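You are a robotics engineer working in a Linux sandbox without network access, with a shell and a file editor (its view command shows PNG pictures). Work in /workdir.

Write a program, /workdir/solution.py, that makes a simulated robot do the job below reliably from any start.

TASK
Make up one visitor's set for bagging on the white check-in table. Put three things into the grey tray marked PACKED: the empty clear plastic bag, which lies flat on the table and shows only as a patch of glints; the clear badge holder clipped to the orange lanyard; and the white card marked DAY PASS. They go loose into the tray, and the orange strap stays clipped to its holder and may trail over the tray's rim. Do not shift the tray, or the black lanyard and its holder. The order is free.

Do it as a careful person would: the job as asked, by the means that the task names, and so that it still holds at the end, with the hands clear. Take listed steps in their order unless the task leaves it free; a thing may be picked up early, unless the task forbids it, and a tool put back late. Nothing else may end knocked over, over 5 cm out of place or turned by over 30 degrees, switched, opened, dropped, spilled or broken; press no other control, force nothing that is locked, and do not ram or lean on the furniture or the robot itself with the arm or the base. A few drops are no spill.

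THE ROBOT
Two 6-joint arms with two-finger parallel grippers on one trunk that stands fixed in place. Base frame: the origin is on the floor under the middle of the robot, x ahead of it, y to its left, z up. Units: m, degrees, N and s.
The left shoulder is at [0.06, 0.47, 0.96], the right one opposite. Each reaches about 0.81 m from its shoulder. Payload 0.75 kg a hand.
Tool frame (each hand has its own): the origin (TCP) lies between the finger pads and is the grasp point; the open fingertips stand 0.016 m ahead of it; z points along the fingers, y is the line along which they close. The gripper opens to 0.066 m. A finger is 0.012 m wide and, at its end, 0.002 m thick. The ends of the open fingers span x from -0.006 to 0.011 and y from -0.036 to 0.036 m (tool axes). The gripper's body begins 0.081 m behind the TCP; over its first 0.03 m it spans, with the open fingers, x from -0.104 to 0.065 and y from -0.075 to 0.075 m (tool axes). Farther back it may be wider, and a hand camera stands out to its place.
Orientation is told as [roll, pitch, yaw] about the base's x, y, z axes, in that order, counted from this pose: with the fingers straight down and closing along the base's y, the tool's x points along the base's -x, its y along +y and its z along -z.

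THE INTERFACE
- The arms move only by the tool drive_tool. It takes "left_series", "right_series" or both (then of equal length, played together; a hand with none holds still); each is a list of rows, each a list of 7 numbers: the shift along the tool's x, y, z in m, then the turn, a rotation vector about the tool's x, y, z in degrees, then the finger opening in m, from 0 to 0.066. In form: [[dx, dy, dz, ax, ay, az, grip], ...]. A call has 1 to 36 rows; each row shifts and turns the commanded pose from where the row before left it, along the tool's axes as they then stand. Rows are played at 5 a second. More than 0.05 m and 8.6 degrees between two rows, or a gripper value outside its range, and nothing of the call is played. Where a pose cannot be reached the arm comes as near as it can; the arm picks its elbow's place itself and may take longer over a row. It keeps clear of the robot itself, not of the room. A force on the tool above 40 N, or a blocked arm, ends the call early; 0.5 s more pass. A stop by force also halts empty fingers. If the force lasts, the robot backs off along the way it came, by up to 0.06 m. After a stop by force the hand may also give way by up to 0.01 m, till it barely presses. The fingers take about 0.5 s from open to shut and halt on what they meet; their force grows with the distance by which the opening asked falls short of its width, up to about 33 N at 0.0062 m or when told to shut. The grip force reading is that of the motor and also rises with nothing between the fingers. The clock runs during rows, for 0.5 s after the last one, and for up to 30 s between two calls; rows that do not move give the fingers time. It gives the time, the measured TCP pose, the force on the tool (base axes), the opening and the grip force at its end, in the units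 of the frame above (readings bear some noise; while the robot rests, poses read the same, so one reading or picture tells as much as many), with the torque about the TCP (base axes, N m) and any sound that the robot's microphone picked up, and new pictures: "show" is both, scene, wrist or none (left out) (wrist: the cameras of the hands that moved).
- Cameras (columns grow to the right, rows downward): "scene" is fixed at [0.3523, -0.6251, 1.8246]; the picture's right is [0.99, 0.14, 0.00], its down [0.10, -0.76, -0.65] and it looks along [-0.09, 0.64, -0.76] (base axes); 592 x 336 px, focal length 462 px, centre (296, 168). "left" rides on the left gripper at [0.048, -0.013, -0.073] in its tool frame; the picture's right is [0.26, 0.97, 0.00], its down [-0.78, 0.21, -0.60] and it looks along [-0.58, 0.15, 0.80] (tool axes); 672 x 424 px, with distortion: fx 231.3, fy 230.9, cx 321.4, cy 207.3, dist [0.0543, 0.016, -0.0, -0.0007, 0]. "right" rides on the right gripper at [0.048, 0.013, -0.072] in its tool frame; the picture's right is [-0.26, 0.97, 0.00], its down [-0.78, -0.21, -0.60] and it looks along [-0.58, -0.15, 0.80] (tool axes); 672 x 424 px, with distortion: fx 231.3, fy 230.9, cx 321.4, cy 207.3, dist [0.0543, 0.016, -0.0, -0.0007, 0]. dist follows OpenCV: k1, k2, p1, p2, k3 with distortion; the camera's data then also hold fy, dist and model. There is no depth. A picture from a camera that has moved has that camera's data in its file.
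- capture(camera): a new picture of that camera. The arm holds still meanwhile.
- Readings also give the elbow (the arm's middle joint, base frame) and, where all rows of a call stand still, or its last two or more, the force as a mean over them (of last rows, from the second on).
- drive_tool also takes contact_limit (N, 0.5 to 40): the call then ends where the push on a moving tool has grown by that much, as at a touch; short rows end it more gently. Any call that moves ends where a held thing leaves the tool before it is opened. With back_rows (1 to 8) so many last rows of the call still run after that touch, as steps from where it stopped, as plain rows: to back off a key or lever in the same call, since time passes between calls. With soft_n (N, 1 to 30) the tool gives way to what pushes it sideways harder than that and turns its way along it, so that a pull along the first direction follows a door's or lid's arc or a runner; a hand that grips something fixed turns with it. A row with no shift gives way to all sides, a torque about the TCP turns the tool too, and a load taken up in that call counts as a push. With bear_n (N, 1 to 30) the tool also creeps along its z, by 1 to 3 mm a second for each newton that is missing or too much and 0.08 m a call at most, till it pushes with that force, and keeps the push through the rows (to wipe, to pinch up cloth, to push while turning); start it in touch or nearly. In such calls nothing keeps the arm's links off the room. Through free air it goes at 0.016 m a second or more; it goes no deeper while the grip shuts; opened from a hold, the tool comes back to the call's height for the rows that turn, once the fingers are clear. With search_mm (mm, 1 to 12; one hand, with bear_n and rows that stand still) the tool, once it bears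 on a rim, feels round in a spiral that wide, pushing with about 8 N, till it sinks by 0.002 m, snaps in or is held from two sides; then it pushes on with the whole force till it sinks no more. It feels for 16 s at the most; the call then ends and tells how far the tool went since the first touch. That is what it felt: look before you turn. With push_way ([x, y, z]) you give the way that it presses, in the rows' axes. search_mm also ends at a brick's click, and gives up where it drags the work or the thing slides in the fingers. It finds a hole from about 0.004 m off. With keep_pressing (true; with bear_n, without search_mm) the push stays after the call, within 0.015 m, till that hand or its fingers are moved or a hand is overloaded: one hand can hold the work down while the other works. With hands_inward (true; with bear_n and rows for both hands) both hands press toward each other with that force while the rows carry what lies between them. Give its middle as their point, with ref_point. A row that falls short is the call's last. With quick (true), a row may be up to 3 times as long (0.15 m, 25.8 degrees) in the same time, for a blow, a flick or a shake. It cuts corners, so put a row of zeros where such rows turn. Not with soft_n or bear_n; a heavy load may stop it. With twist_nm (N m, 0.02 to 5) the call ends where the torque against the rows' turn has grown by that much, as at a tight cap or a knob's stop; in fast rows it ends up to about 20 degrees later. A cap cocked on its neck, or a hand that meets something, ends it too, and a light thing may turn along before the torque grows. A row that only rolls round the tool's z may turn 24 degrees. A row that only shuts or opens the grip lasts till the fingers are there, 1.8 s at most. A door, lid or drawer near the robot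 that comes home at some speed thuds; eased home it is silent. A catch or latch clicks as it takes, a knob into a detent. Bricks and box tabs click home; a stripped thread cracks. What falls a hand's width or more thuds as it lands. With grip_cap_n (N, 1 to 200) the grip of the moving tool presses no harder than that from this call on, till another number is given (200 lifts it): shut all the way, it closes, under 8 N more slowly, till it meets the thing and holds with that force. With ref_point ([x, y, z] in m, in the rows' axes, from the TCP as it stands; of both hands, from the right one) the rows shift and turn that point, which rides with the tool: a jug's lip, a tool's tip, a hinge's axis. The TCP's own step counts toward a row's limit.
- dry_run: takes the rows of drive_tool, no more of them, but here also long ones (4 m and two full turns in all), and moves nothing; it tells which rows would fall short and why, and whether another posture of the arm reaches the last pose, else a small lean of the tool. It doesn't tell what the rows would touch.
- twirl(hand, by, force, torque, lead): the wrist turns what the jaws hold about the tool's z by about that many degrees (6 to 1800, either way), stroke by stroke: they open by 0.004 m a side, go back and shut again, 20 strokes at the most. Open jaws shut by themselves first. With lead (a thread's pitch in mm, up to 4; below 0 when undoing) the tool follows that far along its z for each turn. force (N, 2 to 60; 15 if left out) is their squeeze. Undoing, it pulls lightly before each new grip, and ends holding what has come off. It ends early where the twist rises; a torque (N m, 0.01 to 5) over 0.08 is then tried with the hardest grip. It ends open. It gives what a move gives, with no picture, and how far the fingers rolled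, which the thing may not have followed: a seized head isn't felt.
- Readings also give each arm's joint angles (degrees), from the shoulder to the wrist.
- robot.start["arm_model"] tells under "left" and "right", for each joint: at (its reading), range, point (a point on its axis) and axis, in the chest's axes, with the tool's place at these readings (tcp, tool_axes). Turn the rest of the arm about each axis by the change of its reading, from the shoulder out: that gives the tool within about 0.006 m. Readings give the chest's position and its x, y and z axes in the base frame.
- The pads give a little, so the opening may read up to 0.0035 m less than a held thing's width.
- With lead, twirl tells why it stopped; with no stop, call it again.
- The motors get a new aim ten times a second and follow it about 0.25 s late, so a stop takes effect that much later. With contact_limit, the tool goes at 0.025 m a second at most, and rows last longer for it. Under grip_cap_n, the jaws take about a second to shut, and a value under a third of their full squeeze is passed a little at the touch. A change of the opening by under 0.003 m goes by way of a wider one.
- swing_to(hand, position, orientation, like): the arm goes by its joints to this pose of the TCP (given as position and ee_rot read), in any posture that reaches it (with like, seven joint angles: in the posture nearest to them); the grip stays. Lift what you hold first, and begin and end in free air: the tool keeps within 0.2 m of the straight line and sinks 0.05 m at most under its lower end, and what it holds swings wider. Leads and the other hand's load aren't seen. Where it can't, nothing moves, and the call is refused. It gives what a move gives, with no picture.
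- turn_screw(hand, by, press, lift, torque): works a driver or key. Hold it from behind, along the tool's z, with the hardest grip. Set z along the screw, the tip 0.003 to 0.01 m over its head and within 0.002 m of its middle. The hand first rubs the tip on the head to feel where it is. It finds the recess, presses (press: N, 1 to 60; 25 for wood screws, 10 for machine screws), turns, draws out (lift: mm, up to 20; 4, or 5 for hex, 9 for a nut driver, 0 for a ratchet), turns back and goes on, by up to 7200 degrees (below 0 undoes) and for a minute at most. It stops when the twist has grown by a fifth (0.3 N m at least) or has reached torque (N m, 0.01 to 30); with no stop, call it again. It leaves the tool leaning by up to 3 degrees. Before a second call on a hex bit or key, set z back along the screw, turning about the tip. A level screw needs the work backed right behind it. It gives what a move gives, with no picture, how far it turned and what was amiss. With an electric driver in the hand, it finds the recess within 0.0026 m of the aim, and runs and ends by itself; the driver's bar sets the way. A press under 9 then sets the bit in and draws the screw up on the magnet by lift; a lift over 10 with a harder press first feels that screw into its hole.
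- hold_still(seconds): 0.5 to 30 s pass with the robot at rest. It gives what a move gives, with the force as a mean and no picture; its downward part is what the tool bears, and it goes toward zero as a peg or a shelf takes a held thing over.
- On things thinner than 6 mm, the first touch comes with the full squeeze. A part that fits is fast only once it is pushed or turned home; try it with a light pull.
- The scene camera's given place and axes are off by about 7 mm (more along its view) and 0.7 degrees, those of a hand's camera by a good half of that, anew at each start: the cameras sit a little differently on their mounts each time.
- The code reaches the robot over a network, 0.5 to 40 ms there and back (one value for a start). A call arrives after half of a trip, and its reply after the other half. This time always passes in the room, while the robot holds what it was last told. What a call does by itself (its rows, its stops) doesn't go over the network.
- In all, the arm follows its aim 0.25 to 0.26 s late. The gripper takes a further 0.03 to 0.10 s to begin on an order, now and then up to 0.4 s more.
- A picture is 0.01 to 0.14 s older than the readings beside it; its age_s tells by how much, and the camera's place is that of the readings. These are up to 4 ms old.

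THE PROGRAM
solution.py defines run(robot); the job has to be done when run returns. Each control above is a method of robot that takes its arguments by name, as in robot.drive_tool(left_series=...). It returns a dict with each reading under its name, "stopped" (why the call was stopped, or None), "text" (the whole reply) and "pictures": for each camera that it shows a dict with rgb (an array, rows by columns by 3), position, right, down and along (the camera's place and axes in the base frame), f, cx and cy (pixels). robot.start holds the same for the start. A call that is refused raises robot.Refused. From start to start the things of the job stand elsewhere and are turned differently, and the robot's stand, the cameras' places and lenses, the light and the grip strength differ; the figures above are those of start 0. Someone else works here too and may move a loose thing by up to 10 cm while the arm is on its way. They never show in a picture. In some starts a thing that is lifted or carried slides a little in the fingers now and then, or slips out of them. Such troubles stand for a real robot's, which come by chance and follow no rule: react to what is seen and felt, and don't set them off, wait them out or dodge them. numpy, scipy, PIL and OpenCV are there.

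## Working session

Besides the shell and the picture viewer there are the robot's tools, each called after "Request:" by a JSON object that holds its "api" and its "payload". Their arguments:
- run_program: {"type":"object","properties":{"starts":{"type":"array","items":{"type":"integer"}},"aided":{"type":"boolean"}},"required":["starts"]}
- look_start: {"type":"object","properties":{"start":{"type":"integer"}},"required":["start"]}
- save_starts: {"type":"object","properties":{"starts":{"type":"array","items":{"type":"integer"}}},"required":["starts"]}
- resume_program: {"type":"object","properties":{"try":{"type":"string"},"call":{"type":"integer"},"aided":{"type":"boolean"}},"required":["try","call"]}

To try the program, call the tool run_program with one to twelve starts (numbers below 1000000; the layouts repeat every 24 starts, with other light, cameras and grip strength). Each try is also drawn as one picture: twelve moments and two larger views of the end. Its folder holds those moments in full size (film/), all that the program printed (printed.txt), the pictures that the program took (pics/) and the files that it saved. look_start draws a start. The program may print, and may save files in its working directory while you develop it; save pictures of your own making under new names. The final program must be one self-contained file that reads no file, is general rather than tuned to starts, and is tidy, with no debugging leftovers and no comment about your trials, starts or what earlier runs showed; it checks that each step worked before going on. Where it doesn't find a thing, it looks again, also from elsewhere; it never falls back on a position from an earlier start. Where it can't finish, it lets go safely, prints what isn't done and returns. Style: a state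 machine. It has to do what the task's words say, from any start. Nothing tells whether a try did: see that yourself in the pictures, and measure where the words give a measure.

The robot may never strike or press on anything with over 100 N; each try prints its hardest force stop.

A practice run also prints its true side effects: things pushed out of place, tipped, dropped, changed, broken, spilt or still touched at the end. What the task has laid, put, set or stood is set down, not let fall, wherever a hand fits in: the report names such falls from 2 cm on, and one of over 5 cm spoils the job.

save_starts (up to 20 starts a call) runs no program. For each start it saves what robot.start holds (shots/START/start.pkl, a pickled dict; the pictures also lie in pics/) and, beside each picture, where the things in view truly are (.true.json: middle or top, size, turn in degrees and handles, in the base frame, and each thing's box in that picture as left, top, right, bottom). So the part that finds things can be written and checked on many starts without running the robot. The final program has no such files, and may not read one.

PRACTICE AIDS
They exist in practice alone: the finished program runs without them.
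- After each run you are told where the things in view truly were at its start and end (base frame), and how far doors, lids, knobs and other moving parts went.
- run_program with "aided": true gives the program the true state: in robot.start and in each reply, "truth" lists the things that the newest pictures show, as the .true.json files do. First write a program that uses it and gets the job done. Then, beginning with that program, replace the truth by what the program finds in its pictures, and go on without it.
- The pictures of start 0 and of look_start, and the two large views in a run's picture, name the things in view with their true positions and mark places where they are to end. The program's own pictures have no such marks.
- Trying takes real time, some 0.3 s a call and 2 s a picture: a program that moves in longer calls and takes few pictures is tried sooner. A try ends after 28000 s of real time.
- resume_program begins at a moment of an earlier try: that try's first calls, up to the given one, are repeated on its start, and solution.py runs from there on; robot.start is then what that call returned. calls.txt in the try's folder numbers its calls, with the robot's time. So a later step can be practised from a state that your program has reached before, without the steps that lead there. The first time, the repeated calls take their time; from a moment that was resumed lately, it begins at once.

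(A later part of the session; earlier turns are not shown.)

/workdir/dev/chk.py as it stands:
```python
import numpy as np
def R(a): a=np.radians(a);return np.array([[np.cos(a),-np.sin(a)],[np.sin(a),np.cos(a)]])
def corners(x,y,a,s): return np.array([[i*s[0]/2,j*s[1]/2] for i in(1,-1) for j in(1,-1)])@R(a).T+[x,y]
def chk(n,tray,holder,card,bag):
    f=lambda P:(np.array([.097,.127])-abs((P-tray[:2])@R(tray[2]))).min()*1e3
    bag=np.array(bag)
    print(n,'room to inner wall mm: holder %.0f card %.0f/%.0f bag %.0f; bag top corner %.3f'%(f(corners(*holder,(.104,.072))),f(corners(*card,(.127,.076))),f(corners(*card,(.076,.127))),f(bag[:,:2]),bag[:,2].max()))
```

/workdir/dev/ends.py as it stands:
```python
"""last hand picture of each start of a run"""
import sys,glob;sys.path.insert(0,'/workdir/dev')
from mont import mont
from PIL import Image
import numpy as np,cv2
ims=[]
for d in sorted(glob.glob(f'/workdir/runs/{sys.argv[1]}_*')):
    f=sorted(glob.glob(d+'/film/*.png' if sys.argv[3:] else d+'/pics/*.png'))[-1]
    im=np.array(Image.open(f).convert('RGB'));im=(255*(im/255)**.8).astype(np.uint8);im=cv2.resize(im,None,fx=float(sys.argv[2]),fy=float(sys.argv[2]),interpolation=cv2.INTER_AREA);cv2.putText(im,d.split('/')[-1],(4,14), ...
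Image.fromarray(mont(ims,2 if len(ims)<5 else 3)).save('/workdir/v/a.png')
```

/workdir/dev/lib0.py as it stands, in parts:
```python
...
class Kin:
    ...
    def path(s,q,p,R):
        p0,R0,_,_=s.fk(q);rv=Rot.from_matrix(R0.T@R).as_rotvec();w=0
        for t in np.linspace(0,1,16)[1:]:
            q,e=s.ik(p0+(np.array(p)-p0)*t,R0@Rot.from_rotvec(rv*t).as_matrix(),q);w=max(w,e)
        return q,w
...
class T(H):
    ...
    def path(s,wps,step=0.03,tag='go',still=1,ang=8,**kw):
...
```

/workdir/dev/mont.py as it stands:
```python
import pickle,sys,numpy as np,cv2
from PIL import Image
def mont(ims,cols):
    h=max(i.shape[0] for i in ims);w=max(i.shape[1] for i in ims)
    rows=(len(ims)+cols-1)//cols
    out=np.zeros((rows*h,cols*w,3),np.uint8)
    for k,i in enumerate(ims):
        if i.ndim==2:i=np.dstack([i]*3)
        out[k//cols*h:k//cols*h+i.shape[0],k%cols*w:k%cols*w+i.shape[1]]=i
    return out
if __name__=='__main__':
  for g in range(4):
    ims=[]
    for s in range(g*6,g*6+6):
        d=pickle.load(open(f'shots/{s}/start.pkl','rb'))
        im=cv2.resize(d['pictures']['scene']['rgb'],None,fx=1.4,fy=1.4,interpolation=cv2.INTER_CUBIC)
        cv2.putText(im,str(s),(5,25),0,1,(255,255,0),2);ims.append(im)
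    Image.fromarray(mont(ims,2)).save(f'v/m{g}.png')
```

View /workdir/v/a.png

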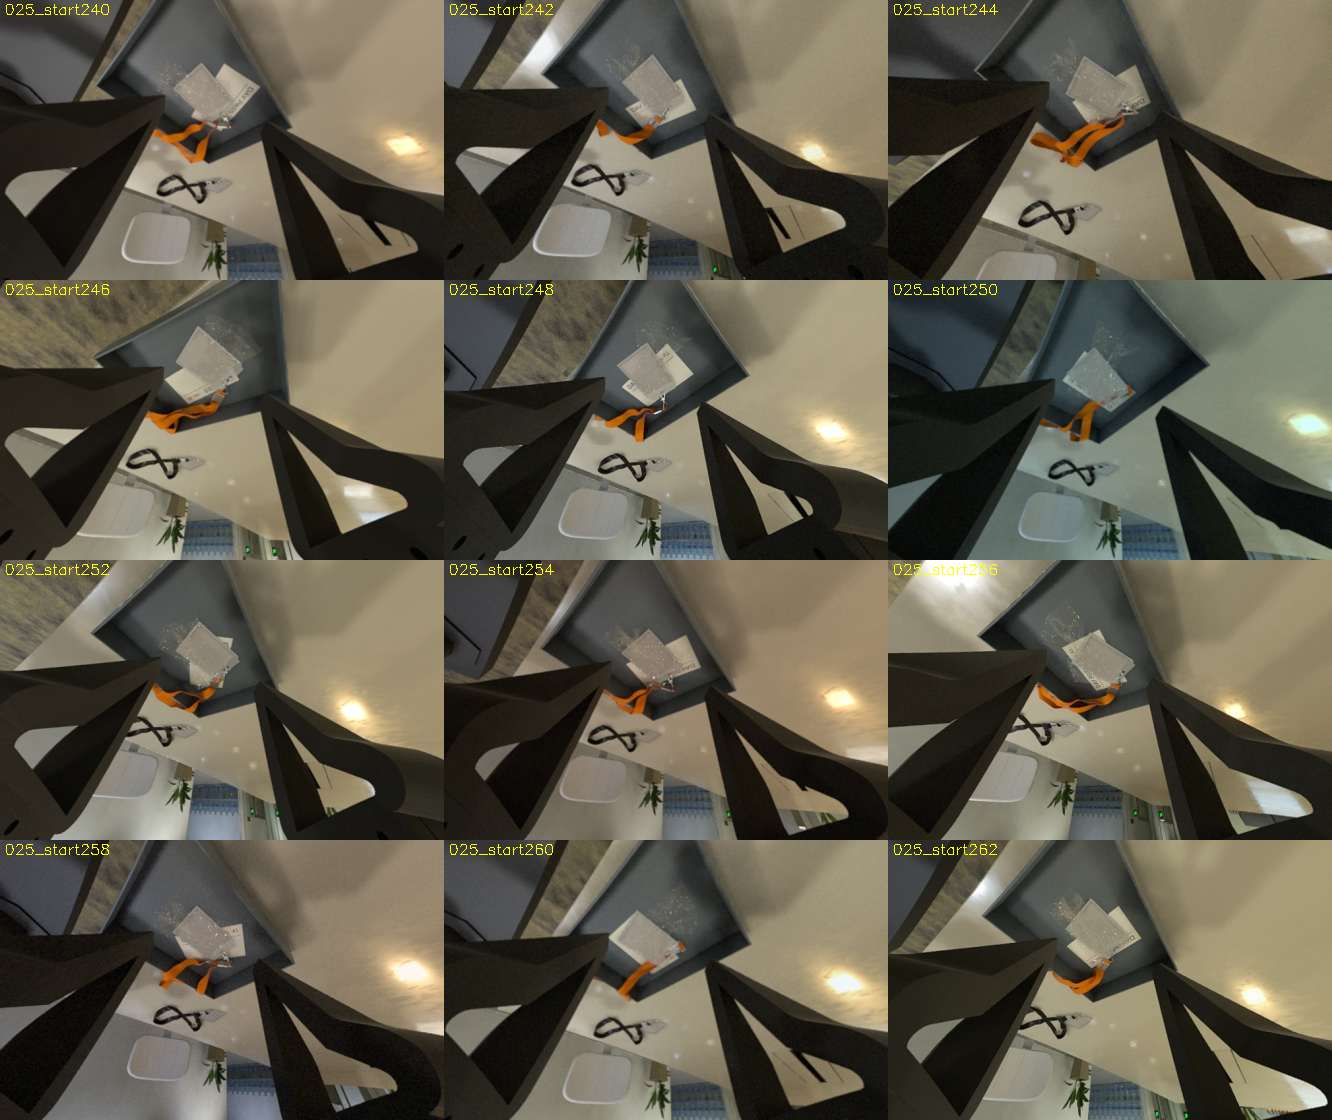

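Request:
{"api": "run_program", "payload": {"starts": [481,483,485,487,489,491,493,495,497,499,501,503]}}

```text
start 481: the program ran to its end; ended at 184 s after 102 calls; force stops 0; side effects: none; picture: runs/026_start481/film.png
truly, at the start (base frame, m): plastic bag middle [0.618, 0.263, 0.941], its own corners [[0.678, 0.197, 0.942], [0.702, 0.294, 0.941], [0.559, 0.329, 0.94], [0.535, 0.233, 0.943]], 100% lying open; packed tray middle [0.424, 0.135, 0.965], turned 176.0 degrees; orange lanyard's badge holder middle [0.332, -0.13, 0.942], turned 180.0 degrees; day pass middle [0.466, 0.361, 0.94], turned 97.0 degrees; swivel ring middle [0.405, -0.12, 0.942], turned to 0.0 degrees (shut 0.0, open 360.0); tape crimp middle [0.423, -0.113, 0.942], turned to -0.6 degrees (shut -170.0, open 170.0); orange lanyard middle [0.438, -0.111, 0.947], its own corners [[0.441, -0.116, 0.941], [0.441, -0.116, 0.943], [0.434, -0.098, 0.943], [0.434, -0.098, 0.941]], 75% lying open; short black lanyard middle [0.641, -0.274, 0.947], its own corners [[0.653, -0.18, 0.944], [0.671, -0.188, 0.946], [0.653, -0.18, 0.946], [0.671, -0.188, 0.944]], 80% lying open
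truly, at the end (base frame, m): plastic bag middle [0.425, 0.161, 0.972], its own corners [[0.393, 0.092, 0.976], [0.483, 0.123, 0.953], [0.438, 0.226, 1.002], [0.375, 0.209, 0.976]], 64% lying open; packed tray middle [0.424, 0.135, 0.965], turned 177.0 degrees; orange lanyard's badge holder middle [0.41, 0.131, 0.956], turned -146.0 degrees; day pass middle [0.441, 0.103, 0.943], turned 67.0 degrees; tape crimp middle [0.44, 0.109, 0.946], turned to 18.0 degrees (shut -170.0, open 170.0)
truly, parts that move: swivel ring turns from 0 (shut) to 360 (open) degrees: 0 at the start, 0 to 0 on the way, 0 at the end; tape crimp turns from -170 (shut) to 170 (open) degrees: -0.6 at the start, -0.6 to 19.6 on the way, 18 at the end; tape crimp turns from -170 (shut) to 170 (open) degrees: -0.6 at the start, -0.6 to -0.4 on the way, -0.4 at the end; swivel ring turns from 0 (shut) to 360 (open) degrees: 0 at the start, 0 to 0 on the way, 0 at the end; snap hook turns from -75 (shut) to 143 (open) degrees: 137.5 at the start, 137.5 to 137.5 on the way, 137.5 at the end; swivel ring turns from 0 (shut) to 360 (open) degrees: 0 at the start, 0 to 0 on the way, 0 at the end; tape crimp turns from -170 (shut) to 170 (open) degrees: -0.3 at the start, -0.3 to -0.3 on the way, -0.3 at the end; tape crimp turns from -170 (shut) to 170 (open) degrees: -32.5 at the start, -32.5 to -32.5 on the way, -32.5 at the end
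The day pass is in the tray.
The orange lanyard's badge holder is in the tray.
The plastic bag is in the tray.

start 483: the program ran to its end; ended at 157 s after 85 calls; force stops 0; side effects: none; picture: runs/026_start483/film.png
truly, at the start (base frame, m): plastic bag middle [0.668, 0.263, 0.941], its own corners [[0.728, 0.197, 0.943], [0.752, 0.294, 0.941], [0.609, 0.329, 0.94], [0.585, 0.232, 0.941]], 100% lying open; packed tray middle [0.467, 0.07, 0.965], turned 84.0 degrees; orange lanyard's badge holder middle [0.382, -0.13, 0.942], turned 180.0 degrees; day pass middle [0.453, 0.421, 0.94], turned -26.0 degrees; swivel ring middle [0.455, -0.12, 0.942], turned to 0.0 degrees (shut 0.0, open 360.0); tape crimp middle [0.473, -0.113, 0.942], turned to -0.6 degrees (shut -170.0, open 170.0); orange lanyard middle [0.488, -0.111, 0.947], its own corners [[0.491, -0.116, 0.941], [0.491, -0.116, 0.943], [0.484, -0.098, 0.943], [0.484, -0.098, 0.941]], 75% lying open
truly, at the end (base frame, m): plastic bag middle [0.44, 0.068, 0.961], its own corners [[0.494, 0.009, 0.971], [0.506, 0.101, 0.973], [0.385, 0.118, 0.953], [0.372, 0.036, 0.954]], 68% lying open; packed tray middle [0.467, 0.07, 0.965], turned 84.0 degrees; orange lanyard's badge holder middle [0.466, 0.082, 0.947], turned -155.0 degrees; day pass middle [0.495, 0.048, 0.943], turned -21.0 degrees
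truly, parts that move: swivel ring turns from 0 (shut) to 360 (open) degrees: 0 at the start, -178 to 0 on the way, -178 at the end; tape crimp turns from -170 (shut) to 170 (open) degrees: -0.6 at the start, -0.6 to 2.9 on the way, 2.9 at the end; tape crimp turns from -170 (shut) to 170 (open) degrees: -0.6 at the start, -0.6 to -0.6 on the way, -0.6 at the end; swivel ring turns from 0 (shut) to 360 (open) degrees: 0 at the start, 0 to 0 on the way, 0 at the end; swivel ring turns from 0 (shut) to 360 (open) degrees: 0 at the start, 0 to 0 on the way, 0 at the end; tape crimp turns from -170 (shut) to 170 (open) degrees: -0.3 at the start, -0.3 to -0.3 on the way, -0.3 at the end; snap hook turns from -75 (shut) to 143 (open) degrees: 137.5 at the start, 137.5 to 137.5 on the way, 137.5 at the end; tape crimp turns from -170 (shut) to 170 (open) degrees: -0.8 at the start, -0.8 to -0.8 on the way, -0.8 at the end
The day pass is in the tray.
The orange lanyard's badge holder is in the tray.
The plastic bag is in the tray.

start 485: the program ran to its end; ended at 178 s after 99 calls; force stops 0; side effects: none; picture: runs/026_start485/film.png
truly, at the start (base frame, m): plastic bag middle [0.618, 0.213, 0.941], its own corners [[0.678, 0.147, 0.943], [0.702, 0.244, 0.941], [0.559, 0.279, 0.94], [0.535, 0.182, 0.941]], 100% lying open; packed tray middle [0.424, 0.041, 0.965], turned -176.0 degrees; orange lanyard's badge holder middle [0.332, -0.18, 0.942], turned 180.0 degrees; day pass middle [0.445, 0.29, 0.94], turned 173.0 degrees; swivel ring middle [0.405, -0.17, 0.942], turned to 0.0 degrees (shut 0.0, open 360.0); tape crimp middle [0.423, -0.163, 0.942], turned to -0.6 degrees (shut -170.0, open 170.0); orange lanyard middle [0.438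, -0.161, 0.947], its own corners [[0.441, -0.166, 0.941], [0.441, -0.166, 0.943], [0.434, -0.148, 0.943], [0.434, -0.148, 0.941]], 75% lying open; short black lanyard middle [0.641, -0.324, 0.947], its own corners [[0.653, -0.23, 0.944], [0.671, -0.238, 0.946], [0.653, -0.23, 0.946], [0.671, -0.238, 0.944]], 80% lying open
truly, at the end (base frame, m): plastic bag middle [0.42, 0.1, 0.958], its own corners [[0.444, 0.024, 0.98], [0.492, 0.103, 0.95], [0.419, 0.168, 0.943], [0.346, 0.121, 0.958]], 71% lying open; packed tray middle [0.424, 0.041, 0.965], turned -176.0 degrees; orange lanyard's badge holder middle [0.461, 0.076, 0.955], turned -170.0 degrees; day pass middle [0.445, 0.043, 0.943], turned -178.0 degrees; short black lanyard middle [0.641, -0.324, 0.947], its own corners [[0.653, -0.23, 0.944], [0.671, -0.238, 0.946], [0.653, -0.23, 0.946], [0.671, -0.238, 0.944]], 80% lying open
truly, parts that move: swivel ring turns from 0 (shut) to 360 (open) degrees: 0 at the start, 0 to 0 on the way, 0 at the end; tape crimp turns from -170 (shut) to 170 (open) degrees: -0.6 at the start, -0.6 to 16.3 on the way, 16.3 at the end; tape crimp turns from -170 (shut) to 170 (open) degrees: -0.6 at the start, -0.6 to -0.4 on the way, -0.4 at the end; swivel ring turns from 0 (shut) to 360 (open) degrees: 0 at the start, 0 to 0 on the way, 0 at the end; snap hook turns from -75 (shut) to 143 (open) degrees: 137.5 at the start, 137.5 to 137.5 on the way, 137.5 at the end; swivel ring turns from 0 (shut) to 360 (open) degrees: 0 at the start, 0 to 0 on the way, 0 at the end; tape crimp turns from -170 (shut) to 170 (open) degrees: -0.3 at the start, -0.3 to -0.3 on the way, -0.3 at the end; tape crimp turns from -170 (shut) to 170 (open) degrees: -32.4 at the start, -32.4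 to -32.4 on the way, -32.4 at the end
The day pass is in the tray.
The orange lanyard's badge holder is in the tray.
The plastic bag is in the tray.

start 487: the program ran to its end; ended at 160 s after 87 calls; force stops 0; side effects: none; picture: runs/026_start487/film.png
truly, at the start (base frame, m): plastic bag middle [0.568, 0.263, 0.941], its own corners [[0.628, 0.197, 0.942], [0.652, 0.294, 0.941], [0.509, 0.329, 0.94], [0.485, 0.233, 0.943]], 100% lying open; packed tray middle [0.41, 0.09, 0.965], turned -90.0 degrees; orange lanyard's badge holder middle [0.282, -0.13, 0.942], turned 180.0 degrees; day pass middle [0.41, 0.268, 0.94], turned 149.0 degrees; short black lanyard middle [0.591, -0.274, 0.947], its own corners [[0.603, -0.18, 0.944], [0.621, -0.188, 0.946], [0.603, -0.18, 0.946], [0.621, -0.188, 0.944]], 80% lying open; swivel ring middle [0.355, -0.12, 0.942], turned to 0.0 degrees (shut 0.0, open 360.0); tape crimp middle [0.373, -0.113, 0.942], turned to -0.6 degrees (shut -170.0, open 170.0); orange lanyard middle [0.388, -0.111, 0.947], its own corners [[0.391, -0.116, 0.941], [0.391, -0.116, 0.943], [0.384, -0.098, 0.943], [0.384, -0.098, 0.941]], 75% lying open
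truly, at the end (base frame, m): plastic bag middle [0.388, 0.101, 0.976], its own corners [[0.451, 0.053, 0.964], [0.439, 0.149, 0.953], [0.332, 0.15, 0.981], [0.331, 0.062, 0.999]], 70% lying open; packed tray middle [0.41, 0.09, 0.965], turned -90.0 degrees; orange lanyard's badge holder middle [0.412, 0.117, 0.955], turned 175.0 degrees; day pass middle [0.428, 0.072, 0.943], turned 151.0 degrees; short black lanyard middle [0.591, -0.274, 0.947], its own corners [[0.603, -0.18, 0.944], [0.621, -0.188, 0.946], [0.603, -0.18, 0.946], [0.621, -0.188, 0.944]], 80% lying open; snap hook middle [0.452, 0.107, 0.953], turned to 56.9 degrees (shut -75.0, open 75.0)
truly, parts that move: swivel ring turns from 0 (shut) to 360 (open) degrees: 0 at the start, 0 to 0 on the way, 0 at the end; tape crimp turns from -170 (shut) to 170 (open) degrees: -0.6 at the start, -0.6 to 20 on the way, 16.5 at the end; tape crimp turns from -170 (shut) to 170 (open) degrees: -0.6 at the start, -0.6 to -0.1 on the way, -0.1 at the end; tape crimp turns from -170 (shut) to 170 (open) degrees: -0.3 at the start, -0.3 to -0.3 on the way, -0.3 at the end; snap hook turns from -75 (shut) to 143 (open) degrees: 137.5 at the start, 137.5 to 137.5 on the way, 137.5 at the end; tape crimp turns from -170 (shut) to 170 (open) degrees: -44.5 at the start, -44.5 to -44.5 on the way, -44.5 at the end; tape crimp turns from -170 (shut) to 170 (open) degrees: 11.8 at the start, 11.8 to 11.8 on the way, 11.8 at the end; tape crimp turns from -170 (shut) to 170 (open) degrees: 58.3 at the start, 58.3 to 58.3 on the way, 58.3 at the end
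The day pass is in the tray.
The orange lanyard's badge holder is in the tray.
The plastic bag is in the tray.

start 489: the program ran to its end; ended at 163 s after 89 calls; force stops 0; side effects: none; picture: runs/026_start489/film.png
truly, at the start (base frame, m): plastic bag middle [0.668, 0.263, 0.941], its own corners [[0.728, 0.197, 0.943], [0.752, 0.294, 0.941], [0.609, 0.329, 0.94], [0.585, 0.232, 0.941]], 100% lying open; packed tray middle [0.51, 0.09, 0.965], turned -90.0 degrees; orange lanyard's badge holder middle [0.382, -0.13, 0.942], turned 180.0 degrees; day pass middle [0.413, 0.42, 0.94], turned -123.0 degrees; swivel ring middle [0.455, -0.12, 0.942], turned to 0.0 degrees (shut 0.0, open 360.0); tape crimp middle [0.473, -0.113, 0.942], turned to -0.6 degrees (shut -170.0, open 170.0); orange lanyard middle [0.488, -0.111, 0.947], its own corners [[0.491, -0.116, 0.941], [0.491, -0.116, 0.943], [0.484, -0.098, 0.943], [0.484, -0.098, 0.941]], 75% lying open
truly, at the end (base frame, m): plastic bag middle [0.478, 0.093, 0.973], its own corners [[0.512, 0.028, 0.979], [0.554, 0.115, 0.96], [0.411, 0.138, 0.978], [0.409, 0.067, 0.983]], 73% lying open; packed tray middle [0.51, 0.09, 0.965], turned -90.0 degrees; orange lanyard's badge holder middle [0.457, 0.141, 0.954], turned 169.0 degrees; day pass middle [0.544, 0.093, 0.943], turned -119.0 degrees; snap hook middle [0.496, 0.125, 0.953], turned to 65.9 degrees (shut -75.0, open 75.0)
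truly, parts that move: swivel ring turns from 0 (shut) to 360 (open) degrees: 0 at the start, -15.9 to 6.3 on the way, -6.7 at the end; tape crimp turns from -170 (shut) to 170 (open) degrees: -0.6 at the start, -0.6 to 18.9 on the way, 16.2 at the end; tape crimp turns from -170 (shut) to 170 (open) degrees: -0.6 at the start, -0.6 to -0.6 on the way, -0.6 at the end; tape crimp turns from -170 (shut) to 170 (open) degrees: -0.3 at the start, -0.3 to -0.3 on the way, -0.3 at the end; snap hook turns from -75 (shut) to 143 (open) degrees: 137.5 at the start, 137.5 to 137.5 on the way, 137.5 at the end; tape crimp turns from -170 (shut) to 170 (open) degrees: -0.2 at the start, -0.2 to -0.2 on the way, -0.2 at the end; tape crimp turns from -170 (shut) to 170 (open) degrees: -42.1 at the start, -42.1 to -42.1 on the way, -42.1 at the end; tape crimp turns from -170 (shut) to 170 (open) degrees: 15.2 at the start, 15.2 to 15.2 on the way, 15.2 at the end
The day pass is in the tray.
The orange lanyard's badge holder is in the tray.
The plastic bag is in the tray.

start 491: the program ran to its end; ended at 175 s after 98 calls; force stops 0; side effects: none; picture: runs/026_start491/film.png
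truly, at the start (base frame, m): plastic bag middle [0.568, 0.263, 0.941], its own corners [[0.628, 0.197, 0.942], [0.652, 0.294, 0.941], [0.509, 0.329, 0.94], [0.485, 0.233, 0.943]], 100% lying open; packed tray middle [0.41, 0.09, 0.965], turned -90.0 degrees; orange lanyard's badge holder middle [0.282, -0.13, 0.942], turned 180.0 degrees; day pass middle [0.42, 0.28, 0.94], turned 1.0 degrees; short black lanyard middle [0.591, -0.274, 0.947], its own corners [[0.603, -0.18, 0.944], [0.621, -0.188, 0.946], [0.603, -0.18, 0.946], [0.621, -0.188, 0.944]], 80% lying open; swivel ring middle [0.355, -0.12, 0.942], turned to 0.0 degrees (shut 0.0, open 360.0); tape crimp middle [0.373, -0.113, 0.942], turned to -0.6 degrees (shut -170.0, open 170.0); orange lanyard middle [0.388, -0.111, 0.947], its own corners [[0.391, -0.116, 0.941], [0.391, -0.116, 0.943], [0.384, -0.098, 0.943], [0.384, -0.098, 0.941]], 75% lying open
truly, at the end (base frame, m): plastic bag middle [0.393, 0.084, 0.959], its own corners [[0.436, 0.025, 0.977], [0.462, 0.114, 0.951], [0.328, 0.125, 0.955], [0.336, 0.077, 0.978]], 65% lying open; packed tray middle [0.41, 0.09, 0.965], turned -90.0 degrees; orange lanyard's badge holder middle [0.415, 0.101, 0.947], turned -158.0 degrees; day pass middle [0.434, 0.087, 0.943], turned -3.0 degrees; short black lanyard middle [0.591, -0.274, 0.947], its own corners [[0.603, -0.18, 0.944], [0.621, -0.188, 0.946], [0.603, -0.18, 0.946], [0.621, -0.188, 0.944]], 80% lying open; snap hook middle [0.462, 0.111, 0.948], turned to -74.9 degrees (shut -75.0, open 75.0)
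truly, parts that move: swivel ring turns from 0 (shut) to 360 (open) degrees: 0 at the start, -179.2 to 0 on the way, -179.2 at the end; tape crimp turns from -170 (shut) to 170 (open) degrees: -0.6 at the start, -0.6 to 4.9 on the way, 4.9 at the end; tape crimp turns from -170 (shut) to 170 (open) degrees: -0.6 at the start, -0.6 to -0.6 on the way, -0.6 at the end; tape crimp turns from -170 (shut) to 170 (open) degrees: -0.3 at the start, -0.3 to -0.3 on the way, -0.3 at the end; snap hook turns from -75 (shut) to 143 (open) degrees: 137.5 at the start, 137.5 to 137.5 on the way, 137.5 at the end; tape crimp turns from -170 (shut) to 170 (open) degrees: -0.4 at the start, -0.4 to -0.4 on the way, -0.4 at the end; tape crimp turns from -170 (shut) to 170 (open) degrees: -37.5 at the start, -37.5 to -37.5 on the way, -37.5 at the end; tape crimp turns from -170 (shut) to 170 (open) degrees: 10.4 at the start, 10.4 to 10.4 on the way, 10.4 at the end
The day pass is in the tray.
The orange lanyard's badge holder is in the tray.
The plastic bag is in the tray.

start 493: the program ran to its end; ended at 160 s after 88 calls; force stops 0; side effects: none; picture: runs/026_start493/film.png
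truly, at the start (base frame, m): plastic bag middle [0.618, 0.213, 0.941], its own corners [[0.678, 0.147, 0.943], [0.702, 0.244, 0.941], [0.559, 0.279, 0.94], [0.535, 0.182, 0.941]], 100% lying open; packed tray middle [0.425, 0.007, 0.965], turned -75.0 degrees; orange lanyard's badge holder middle [0.332, -0.18, 0.942], turned 180.0 degrees; day pass middle [0.391, 0.283, 0.94], turned -140.0 degrees; swivel ring middle [0.405, -0.17, 0.942], turned to 0.0 degrees (shut 0.0, open 360.0); tape crimp middle [0.423, -0.163, 0.942], turned to -0.6 degrees (shut -170.0, open 170.0); orange lanyard middle [0.438, -0.161, 0.947], its own corners [[0.441, -0.166, 0.941], [0.441, -0.166, 0.943], [0.434, -0.148, 0.943], [0.434, -0.148, 0.941]], 75% lying open; short black lanyard middle [0.641, -0.324, 0.947], its own corners [[0.653, -0.23, 0.944], [0.671, -0.238, 0.946], [0.653, -0.23, 0.946], [0.671, -0.238, 0.944]], 80% lying open
truly, at the end (base frame, m): plastic bag middle [0.399, -0.002, 0.96], its own corners [[0.47, -0.038, 0.961], [0.443, 0.056, 0.958], [0.331, 0.033, 0.967], [0.355, -0.055, 0.963]], 70% lying open; packed tray middle [0.425, 0.007, 0.965], turned -75.0 degrees; orange lanyard's badge holder middle [0.43, 0.005, 0.951], turned -163.0 degrees; day pass middle [0.455, 0.005, 0.943], turned -134.0 degrees; short black lanyard middle [0.641, -0.324, 0.947], its own corners [[0.653, -0.23, 0.944], [0.671, -0.238, 0.946], [0.653, -0.23, 0.946], [0.671, -0.238, 0.944]], 80% lying open
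truly, parts that move: swivel ring turns from 0 (shut) to 360 (open) degrees: 0 at the start, -1.7 to 0 on the way, -0.3 at the end; tape crimp turns from -170 (shut) to 170 (open) degrees: -0.6 at the start, -0.6 to 163.2 on the way, 163.2 at the end; tape crimp turns from -170 (shut) to 170 (open) degrees: -0.6 at the start, -0.6 to -0.6 on the way, -0.6 at the end; tape crimp turns from -170 (shut) to 170 (open) degrees: -0.3 at the start, -0.3 to -0.3 on the way, -0.3 at the end; snap hook turns from -75 (shut) to 143 (open) degrees: 137.5 at the start, 137.5 to 137.5 on the way, 137.5 at the end; tape crimp turns from -170 (shut) to 170 (open) degrees: -0.3 at the start, -0.3 to -0.3 on the way, -0.3 at the end; tape crimp turns from -170 (shut) to 170 (open) degrees: -35.2 at the start, -35.2 to -35.2 on the way, -35.2 at the end; tape crimp turns from -170 (shut) to 170 (open) degrees: 3.7 at the start, 3.7 to 3.7 on the way, 3.7 at the end
The day pass is in the tray.
The orange lanyard's badge holder is in the tray.
The plastic bag is in the tray.

start 495: the program ran to its end; ended at 178 s after 98 calls; force stops 0; side effects: none; picture: runs/026_start495/film.png
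truly, at the start (base frame, m): plastic bag middle [0.568, 0.163, 0.941], its own corners [[0.628, 0.097, 0.943], [0.652, 0.194, 0.941], [0.509, 0.229, 0.94], [0.485, 0.132, 0.941]], 100% lying open; packed tray middle [0.41, -0.01, 0.965], turned -90.0 degrees; orange lanyard's badge holder middle [0.282, -0.23, 0.942], turned 180.0 degrees; day pass middle [0.314, 0.301, 0.94], turned -116.0 degrees; swivel ring middle [0.355, -0.22, 0.942], turned to 0.0 degrees (shut 0.0, open 360.0); tape crimp middle [0.373, -0.213, 0.942], turned to -0.6 degrees (shut -170.0, open 170.0); orange lanyard middle [0.388, -0.211, 0.947], its own corners [[0.391, -0.216, 0.941], [0.391, -0.216, 0.943], [0.384, -0.198, 0.943], [0.384, -0.198, 0.941]], 75% lying open; short black lanyard middle [0.591, -0.374, 0.947], its own corners [[0.603, -0.28, 0.944], [0.621, -0.288, 0.946], [0.603, -0.28, 0.946], [0.621, -0.288, 0.944]], 80% lying open; tape crimp middle [0.618, -0.269, 0.945], turned to -0.3 degrees (shut -170.0, open 170.0); swivel ring middle [0.626, -0.252, 0.945], turned to 0.0 degrees (shut 0.0, open 360.0)
truly, at the end (base frame, m): plastic bag middle [0.384, -0.026, 0.964], its own corners [[0.436, -0.061, 0.987], [0.425, 0.027, 0.965], [0.315, 0.005, 0.967], [0.359, -0.073, 0.995]], 55% lying open; packed tray middle [0.41, -0.01, 0.965], turned -90.0 degrees; orange lanyard's badge holder middle [0.424, -0.011, 0.945], turned -179.0 degrees; day pass middle [0.437, -0.022, 0.943], turned -117.0 degrees; short black lanyard middle [0.591, -0.374, 0.947], its own corners [[0.603, -0.28, 0.944], [0.621, -0.288, 0.946], [0.603, -0.28, 0.946], [0.621, -0.288, 0.944]], 80% lying open; orange lanyard middle [0.43, -0.126, 0.958], its own corners [[0.477, -0.034, 0.963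], [0.478, -0.035, 0.964], [0.483, -0.039, 0.945], [0.483, -0.037, 0.944]], 70% lying open; tape crimp middle [0.618, -0.269, 0.945], turned to -0.3 degrees (shut -170.0, open 170.0)
truly, parts that move: swivel ring turns from 0 (shut) to 360 (open) degrees: 0 at the start, 0 to 0 on the way, 0 at the end; tape crimp turns from -170 (shut) to 170 (open) degrees: -0.6 at the start, -0.6 to -0.6 on the way, -0.6 at the end; tape crimp turns from -170 (shut) to 170 (open) degrees: -0.3 at the start, -0.3 to -0.3 on the way, -0.3 at the end; swivel ring turns from 0 (shut) to 360 (open) degrees: 0 at the start, 0 to 0 on the way, 0 at the end; snap hook turns from -75 (shut) to 143 (open) degrees: 137.5 at the start, 137.5 to 137.5 on the way, 137.5 at the end; swivel ring turns from 0 (shut) to 360 (open) degrees: 0 at the start, -96.4 to 0 on the way, -96.4 at the end; tape crimp turns from -170 (shut) to 170 (open) degrees: -0.3 at the start, -0.3 to -0.3 on the way, -0.3 at the end; tape crimp turns from -170 (shut) to 170 (open) degrees: -0.3 at the start, -0.3 to -0.3 on the way, -0.3 at the end
The day pass is in the tray.
The orange lanyard's badge holder is in the tray.
The plastic bag is in the tray.

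start 497: the program ran to its end; ended at 165 s after 90 calls; force stops 0; side effects: none; picture: runs/026_start497/film.png
truly, at the start (base frame, m): plastic bag middle [0.618, 0.213, 0.941], its own corners [[0.678, 0.147, 0.943], [0.702, 0.244, 0.941], [0.559, 0.279, 0.94], [0.535, 0.182, 0.941]], 100% lying open; packed tray middle [0.46, 0.04, 0.965], turned -90.0 degrees; orange lanyard's badge holder middle [0.332, -0.18, 0.942], turned 180.0 degrees; day pass middle [0.432, 0.347, 0.94], turned 6.0 degrees; swivel ring middle [0.405, -0.17, 0.942], turned to 0.0 degrees (shut 0.0, open 360.0); tape crimp middle [0.423, -0.163, 0.942], turned to -0.6 degrees (shut -170.0, open 170.0); orange lanyard middle [0.438, -0.161, 0.947], its own corners [[0.441, -0.166, 0.941], [0.441, -0.166, 0.943], [0.434, -0.148, 0.943], [0.434, -0.148, 0.941]], 75% lying open; short black lanyard middle [0.641, -0.324, 0.947], its own corners [[0.653, -0.23, 0.944], [0.671, -0.238, 0.946], [0.653, -0.23, 0.946], [0.671, -0.238, 0.944]], 80% lying open
truly, at the end (base frame, m): plastic bag middle [0.425, 0.063, 0.959], its own corners [[0.489, 0.012, 0.969], [0.482, 0.108, 0.947], [0.365, 0.099, 0.971], [0.357, 0.051, 0.962]], 63% lying open; packed tray middle [0.46, 0.04, 0.965], turned -90.0 degrees; orange lanyard's badge holder middle [0.467, 0.041, 0.954], turned -158.0 degrees; day pass middle [0.482, 0.035, 0.943], turned -1.0 degrees; short black lanyard middle [0.641, -0.324, 0.947], its own corners [[0.653, -0.23, 0.944], [0.671, -0.238, 0.946], [0.653, -0.23, 0.946], [0.671, -0.238, 0.944]], 80% lying open
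truly, parts that move: swivel ring turns from 0 (shut) to 360 (open) degrees: 0 at the start, 0 to 9.4 on the way, 9 at the end; tape crimp turns from -170 (shut) to 170 (open) degrees: -0.6 at the start, -0.6 to 164.8 on the way, 164.8 at the end; tape crimp turns from -170 (shut) to 170 (open) degrees: -0.6 at the start, -0.6 to -0.5 on the way, -0.5 at the end; tape crimp turns from -170 (shut) to 170 (open) degrees: -0.3 at the start, -0.3 to -0.3 on the way, -0.3 at the end; snap hook turns from -75 (shut) to 143 (open) degrees: 137.5 at the start, 137.5 to 137.5 on the way, 137.5 at the end; tape crimp turns from -170 (shut) to 170 (open) degrees: -41.4 at the start, -41.4 to -41.4 on the way, -41.4 at the end; tape crimp turns from -170 (shut) to 170 (open) degrees: 13.3 at the start, 13.3 to 13.3 on the way, 13.3 at the end; tape crimp turns from -170 (shut) to 170 (open) degrees: 143 at the start, 143 to 143 on the way, 143 at the end
The day pass is in the tray.
The orange lanyard's badge holder is in the tray.
The plastic bag is in the tray.

start 499: the program ran to its end; ended at 175 s after 99 calls; force stops 0; side effects: none; picture: runs/026_start499/film.png
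truly, at the start (base frame, m): plastic bag middle [0.618, 0.213, 0.941], its own corners [[0.678, 0.147, 0.943], [0.702, 0.244, 0.941], [0.559, 0.279, 0.94], [0.535, 0.182, 0.941]], 100% lying open; packed tray middle [0.527, 0.026, 0.965], turned -92.0 degrees; orange lanyard's badge holder middle [0.332, -0.18, 0.942], turned 180.0 degrees; day pass middle [0.441, 0.281, 0.94], turned 17.0 degrees; swivel ring middle [0.405, -0.17, 0.942], turned to 0.0 degrees (shut 0.0, open 360.0); tape crimp middle [0.423, -0.163, 0.942], turned to -0.6 degrees (shut -170.0, open 170.0); orange lanyard middle [0.438, -0.161, 0.947], its own corners [[0.441, -0.166, 0.941], [0.441, -0.166, 0.943], [0.434, -0.148, 0.943], [0.434, -0.148, 0.941]], 75% lying open; short black lanyard middle [0.641, -0.324, 0.947], its own corners [[0.653, -0.23, 0.944], [0.671, -0.238, 0.946], [0.653, -0.23, 0.946], [0.671, -0.238, 0.944]], 80% lying open
truly, at the end (base frame, m): plastic bag middle [0.505, 0.028, 0.96], its own corners [[0.565, -0.023, 0.967], [0.565, 0.072, 0.952], [0.435, 0.056, 0.963], [0.445, -0.007, 0.962]], 67% lying open; packed tray middle [0.527, 0.026, 0.965], turned -92.0 degrees; orange lanyard's badge holder middle [0.527, 0.036, 0.947], turned -162.0 degrees; day pass middle [0.554, 0.027, 0.943], turned 14.0 degrees; short black lanyard middle [0.641, -0.324, 0.947], its own corners [[0.653, -0.23, 0.944], [0.671, -0.238, 0.946], [0.653, -0.23, 0.946], [0.671, -0.238, 0.944]], 80% lying open
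truly, parts that move: swivel ring turns from 0 (shut) to 360 (open) degrees: 0 at the start, 0 to 2.1 on the way, 0 at the end; tape crimp turns from -170 (shut) to 170 (open) degrees: -0.6 at the start, -29.6 to -0.6 on the way, -29.6 at the end; tape crimp turns from -170 (shut) to 170 (open) degrees: -0.6 at the start, -0.6 to -0.6 on the way, -0.6 at the end; swivel ring turns from 0 (shut) to 360 (open) degrees: 0 at the start, 0 to 0 on the way, 0 at the end; snap hook turns from -75 (shut) to 143 (open) degrees: 137.5 at the start, 137.5 to 137.5 on the way, 137.5 at the end; swivel ring turns from 0 (shut) to 360 (open) degrees: 0 at the start, 0 to 0 on the way, 0 at the end; tape crimp turns from -170 (shut) to 170 (open) degrees: -0.3 at the start, -0.3 to -0.3 on the way, -0.3 at the end; swivel ring turns from 0 (shut) to 360 (open) degrees: -1.1 at the start, -1.1 to -1.1 on the way, -1.1 at the end
The day pass is in the tray.
The orange lanyard's badge holder is in the tray.
The plastic bag is in the tray.

start 501: the program ran to its end; ended at 159 s after 85 calls; force stops 0; side effects: none; picture: runs/026_start501/film.png
truly, at the start (base frame, m): plastic bag middle [0.568, 0.163, 0.941], its own corners [[0.628, 0.097, 0.943], [0.652, 0.194, 0.941], [0.509, 0.229, 0.94], [0.485, 0.132, 0.941]], 100% lying open; packed tray middle [0.446, -0.031, 0.965], turned 103.0 degrees; orange lanyard's badge holder middle [0.282, -0.23, 0.942], turned 180.0 degrees; day pass middle [0.361, 0.298, 0.94], turned -161.0 degrees; swivel ring middle [0.355, -0.22, 0.942], turned to 0.0 degrees (shut 0.0, open 360.0); tape crimp middle [0.373, -0.213, 0.942], turned to -0.6 degrees (shut -170.0, open 170.0); orange lanyard middle [0.388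, -0.211, 0.947], its own corners [[0.391, -0.216, 0.941], [0.391, -0.216, 0.943], [0.384, -0.198, 0.943], [0.384, -0.198, 0.941]], 75% lying open; short black lanyard middle [0.591, -0.374, 0.947], its own corners [[0.603, -0.28, 0.944], [0.621, -0.288, 0.946], [0.603, -0.28, 0.946], [0.621, -0.288, 0.944]], 80% lying open; tape crimp middle [0.618, -0.269, 0.945], turned to -0.3 degrees (shut -170.0, open 170.0)
truly, at the end (base frame, m): plastic bag middle [0.413, -0.001, 0.961], its own corners [[0.486, -0.037, 0.963], [0.451, 0.048, 0.95], [0.367, 0.05, 0.964], [0.35, -0.03, 0.989]], 63% lying open; packed tray middle [0.446, -0.031, 0.965], turned 103.0 degrees; orange lanyard's badge holder middle [0.451, -0.028, 0.954], turned -170.0 degrees; day pass middle [0.473, -0.031, 0.943], turned -173.0 degrees; short black lanyard middle [0.591, -0.374, 0.947], its own corners [[0.603, -0.28, 0.944], [0.621, -0.288, 0.946], [0.603, -0.28, 0.946], [0.621, -0.288, 0.944]], 80% lying open; tape crimp middle [0.618, -0.269, 0.945], turned to -0.3 degrees (shut -170.0, open 170.0)
truly, parts that move: swivel ring turns from 0 (shut) to 360 (open) degrees: 0 at the start, 0 to 6.6 on the way, 6.6 at the end; tape crimp turns from -170 (shut) to 170 (open) degrees: -0.6 at the start, -0.6 to -0.6 on the way, -0.6 at the end; tape crimp turns from -170 (shut) to 170 (open) degrees: -0.3 at the start, -0.3 to -0.3 on the way, -0.3 at the end; snap hook turns from -75 (shut) to 143 (open) degrees: 137.5 at the start, 137.5 to 137.5 on the way, 137.5 at the end; tape crimp turns from -170 (shut) to 170 (open) degrees: -0.3 at the start, -0.3 to -0.3 on the way, -0.3 at the end; tape crimp turns from -170 (shut) to 170 (open) degrees: -0.3 at the start, -0.3 to -0.3 on the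 way, -0.3 at the end; tape crimp turns from -170 (shut) to 170 (open) degrees: -43.4 at the start, -43.4 to -43.4 on the way, -43.4 at the end; tape crimp turns from -170 (shut) to 170 (open) degrees: 4 at the start, 4 to 4 on the way, 4 at the end
The day pass is in the tray.
The orange lanyard's badge holder is in the tray.
The plastic bag is in the tray.

start 503: the program ran to its end; ended at 178 s after 99 calls; force stops 0; side effects: none; picture: runs/026_start503/film.png
truly, at the start (base frame, m): plastic bag middle [0.618, 0.263, 0.941], its own corners [[0.678, 0.197, 0.943], [0.702, 0.294, 0.941], [0.559, 0.329, 0.94], [0.535, 0.232, 0.941]], 100% lying open; packed tray middle [0.42, 0.038, 0.965], turned -89.0 degrees; orange lanyard's badge holder middle [0.331, -0.131, 0.942], turned 178.0 degrees; day pass middle [0.374, 0.369, 0.94], turned -75.0 degrees; swivel ring middle [0.403, -0.122, 0.942], turned to 0.0 degrees (shut 0.0, open 360.0); tape crimp middle [0.421, -0.115, 0.942], turned to -0.6 degrees (shut -170.0, open 170.0); orange lanyard middle [0.437, -0.112, 0.947], its own corners [[0.44, -0.118, 0.941], [0.44, -0.118, 0.943], [0.432, -0.1, 0.943], [0.432, -0.1, 0.941]], 75% lying open; short black lanyard middle [0.641, -0.274, 0.947], its own corners [[0.653, -0.18, 0.944], [0.671, -0.188, 0.946], [0.653, -0.18, 0.946], [0.671, -0.188, 0.944]], 80% lying open
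truly, at the end (base frame, m): plastic bag middle [0.397, 0.033, 0.96], its own corners [[0.476, 0.009, 0.954], [0.446, 0.089, 0.966], [0.331, 0.061, 0.961], [0.337, -0.006, 0.973]], 66% lying open; packed tray middle [0.42, 0.038, 0.965], turned -89.0 degrees; orange lanyard's badge holder middle [0.425, 0.042, 0.947], turned -179.0 degrees; day pass middle [0.427, 0.037, 0.943], turned -83.0 degrees
truly, parts that move: swivel ring turns from 0 (shut) to 360 (open) degrees: 0 at the start, -179.2 to 0 on the way, -179.2 at the end; tape crimp turns from -170 (shut) to 170 (open) degrees: -0.6 at the start, -0.6 to 3.9 on the way, 3.9 at the end; tape crimp turns from -170 (shut) to 170 (open) degrees: -0.6 at the start, -0.6 to -0.6 on the way, -0.6 at the end; tape crimp turns from -170 (shut) to 170 (open) degrees: -0.3 at the start, -0.3 to -0.3 on the way, -0.3 at the end; snap hook turns from -75 (shut) to 143 (open) degrees: 137.5 at the start, 137.5 to 137.5 on the way, 137.5 at the end; tape crimp turns from -170 (shut) to 170 (open) degrees: -0.6 at the start, -0.6 to -0.6 on the way, -0.6 at the end; tape crimp turns from -170 (shut) to 170 (open) degrees: -40.7 at the start, -40.7 to -40.7 on the way, -40.7 at the end; tape crimp turns from -170 (shut) to 170 (open) degrees: 11.9 at the start, 11.9 to 11.9 on the way, 11.9 at the end
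The day pass is in the tray.
The orange lanyard's badge holder is in the tray.
The plastic bag is in the tray.
```

```bash
cd /workdir && python - <<'E'
import sys;sys.path.insert(0,'/workdir/dev')
from chk import chk
chk(481,(.424,.135,177),(.41,.131,-146),(.441,.103,67),[[0.393,0.092,0.976],[0.483,0.123,0.953],[0.438,0.226,1.002],[0.375,0.209,0.976]])
chk(483,(.467,.07,84),(.466,.082,-155),(.495,.048,-21),[[0.494,0.009,0.971],[0.506,0.101,0.973],[0.385,0.118,0.953],[0.372,0.036,0.954]])
chk(485,(.424,.041,-176),(.461,.076,-170),(.445,.043,-178),[[0.444,0.024,0.98],[0.492,0.103,0.95],[0.419,0.168,0.943],[0.346,0.121,0.958]])
chk(487,(.41,.09,-90),(.412,.117,175),(.428,.072,151),[[0.451,0.053,0.964],[0.439,0.149,0.953],[0.332,0.15,0.981],[0.331,0.062,0.999]])
chk(489,(.51,.09,-90),(.457,.141,169),(.544,.093,-119),[[0.512,0.028,0.979],[0.554,0.115,0.96],[0.411,0.138,0.978],[0.409,0.067,0.983]])
chk(491,(.41,.09,-90),(.415,.101,-158),(.434,.087,-3),[[0.436,0.025,0.977],[0.462,0.114,0.951],[0.328,0.125,0.955],[0.336,0.077,0.978]])
chk(493,(.425,.007,-75),(.43,.005,-163),(.455,.005,-134),[[0.47,-0.038,0.961],[0.443,0.056,0.958],[0.331,0.033,0.967],[0.355,-0.055,0.963]])
chk(495,(.41,-.01,-90),(.424,-.011,-179),(.437,-.022,-117),[[0.436,-0.061,0.987],[0.425,0.027,0.965],[0.315,0.005,0.967],[0.359,-0.073,0.995]])
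chk(497,(.46,.04,-90),(.467,.041,-158),(.482,.035,-1),[[0.489,0.012,0.969],[0.482,0.108,0.947],[0.365,0.099,0.971],[0.357,0.051,0.962]])
chk(499,(.527,.026,-92),(.527,.036,-162),(.554,.027,14),[[0.565,-0.023,0.967],[0.565,0.072,0.952],[0.435,0.056,0.963],[0.445,-0.007,0.962]])
chk(501,(.446,-.031,103),(.451,-.028,-170),(.473,-.031,-173),[[0.486,-0.037,0.963],[0.451,0.048,0.95],[0.367,0.05,0.964],[0.35,-0.03,0.989]])
chk(503,(.42,.038,-89),(.425,.042,-179),(.427,.037,-83),[[0.476,0.009,0.954],[0.446,0.089,0.966],[0.331,0.061,0.961],[0.337,-0.006,0.973]])
E
python dev/ends.py 026 0.66
```

```text
481 room to inner wall mm: holder 20 card 21/6 bag 35; bag top corner 1.002
483 room to inner wall mm: holder 28 card 25/7 bag 36; bag top corner 0.973
485 room to inner wall mm: holder 2 card 11/36 bag -0; bag top corner 0.980
487 room to inner wall mm: holder 30 card 15/5 bag 37; bag top corner 0.999
489 room to inner wall mm: holder 1 card 20/19 bag 26; bag top corner 0.983
491 room to inner wall mm: holder 33 card 38/29 bag 32; bag top corner 0.978
493 room to inner wall mm: holder 56 card 22/13 bag 42; bag top corner 0.967
495 room to inner wall mm: holder 59 card 11/22 bag 32; bag top corner 0.995
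497 room to inner wall mm: holder 43 card 41/28 bag 24; bag top corner 0.971
499 room to inner wall mm: holder 35 card 29/24 bag 34; bag top corner 0.967
501 room to inner wall mm: holder 57 card 34/24 bag 0; bag top corner 0.989
503 room to inner wall mm: holder 57 card 29/51 bag 38; bag top corner 0.973
```

View /workdir/v/a.png

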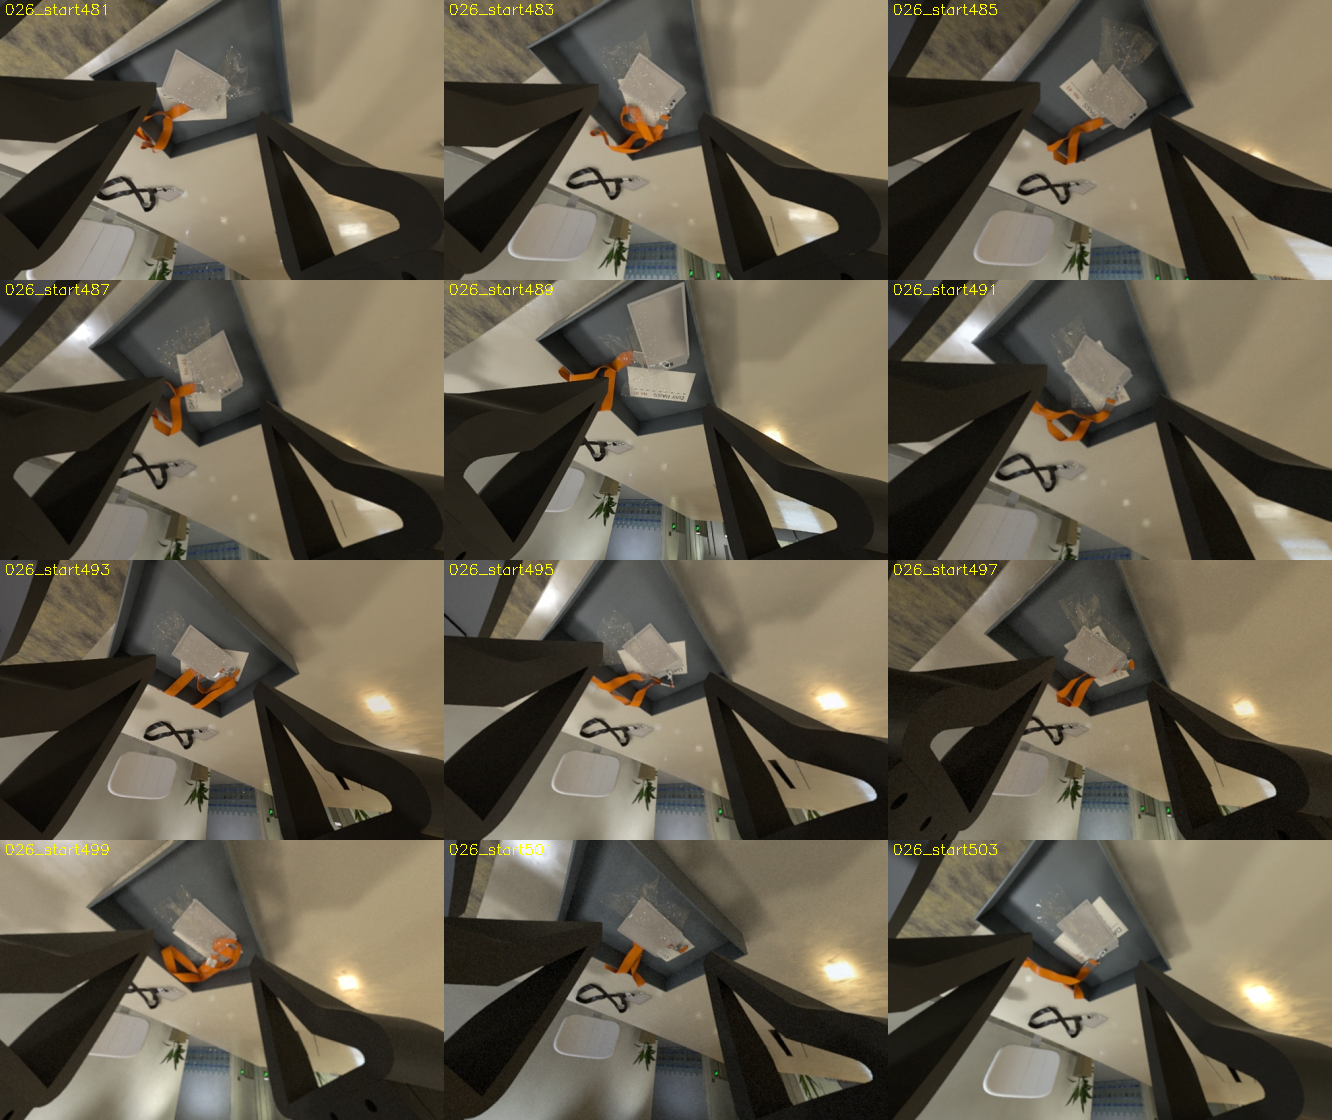

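```bash
cd /workdir && python - <<'E'
import sys,glob;sys.path.insert(0,'dev')
from mont import mont
from PIL import Image
import numpy as np,cv2
ims=[]
for s in (485,489):
    for cam in ('right','left'):
        f=sorted(glob.glob(f'runs/026_start{s}/pics/*_{cam}.png'))[-1]
        im=(255*(np.array(Image.open(f).convert('RGB'))/255)**.75).astype(np.uint8)
        cv2.putText(im,f[5:],(4,16),0,.55,(255,255,0),1);ims.append(im)
Image.fromarray(mont(ims,2)).save('v/a.png')
E
md5sum solution.py runs/025_start240/solution.py runs/026_start503/solution.py; cat runs/02[56]_*/printed.txt | sort | uniq -c
```

```text
fe96abd6a6d94c0ef989861de341ca5d  solution.py
fe96abd6a6d94c0ef989861de341ca5d  runs/025_start240/solution.py
fe96abd6a6d94c0ef989861de341ca5d  runs/026_start503/solution.py
     24 The day pass is in the tray.
     24 The orange lanyard's badge holder is in the tray.
     24 The plastic bag is in the tray.
```

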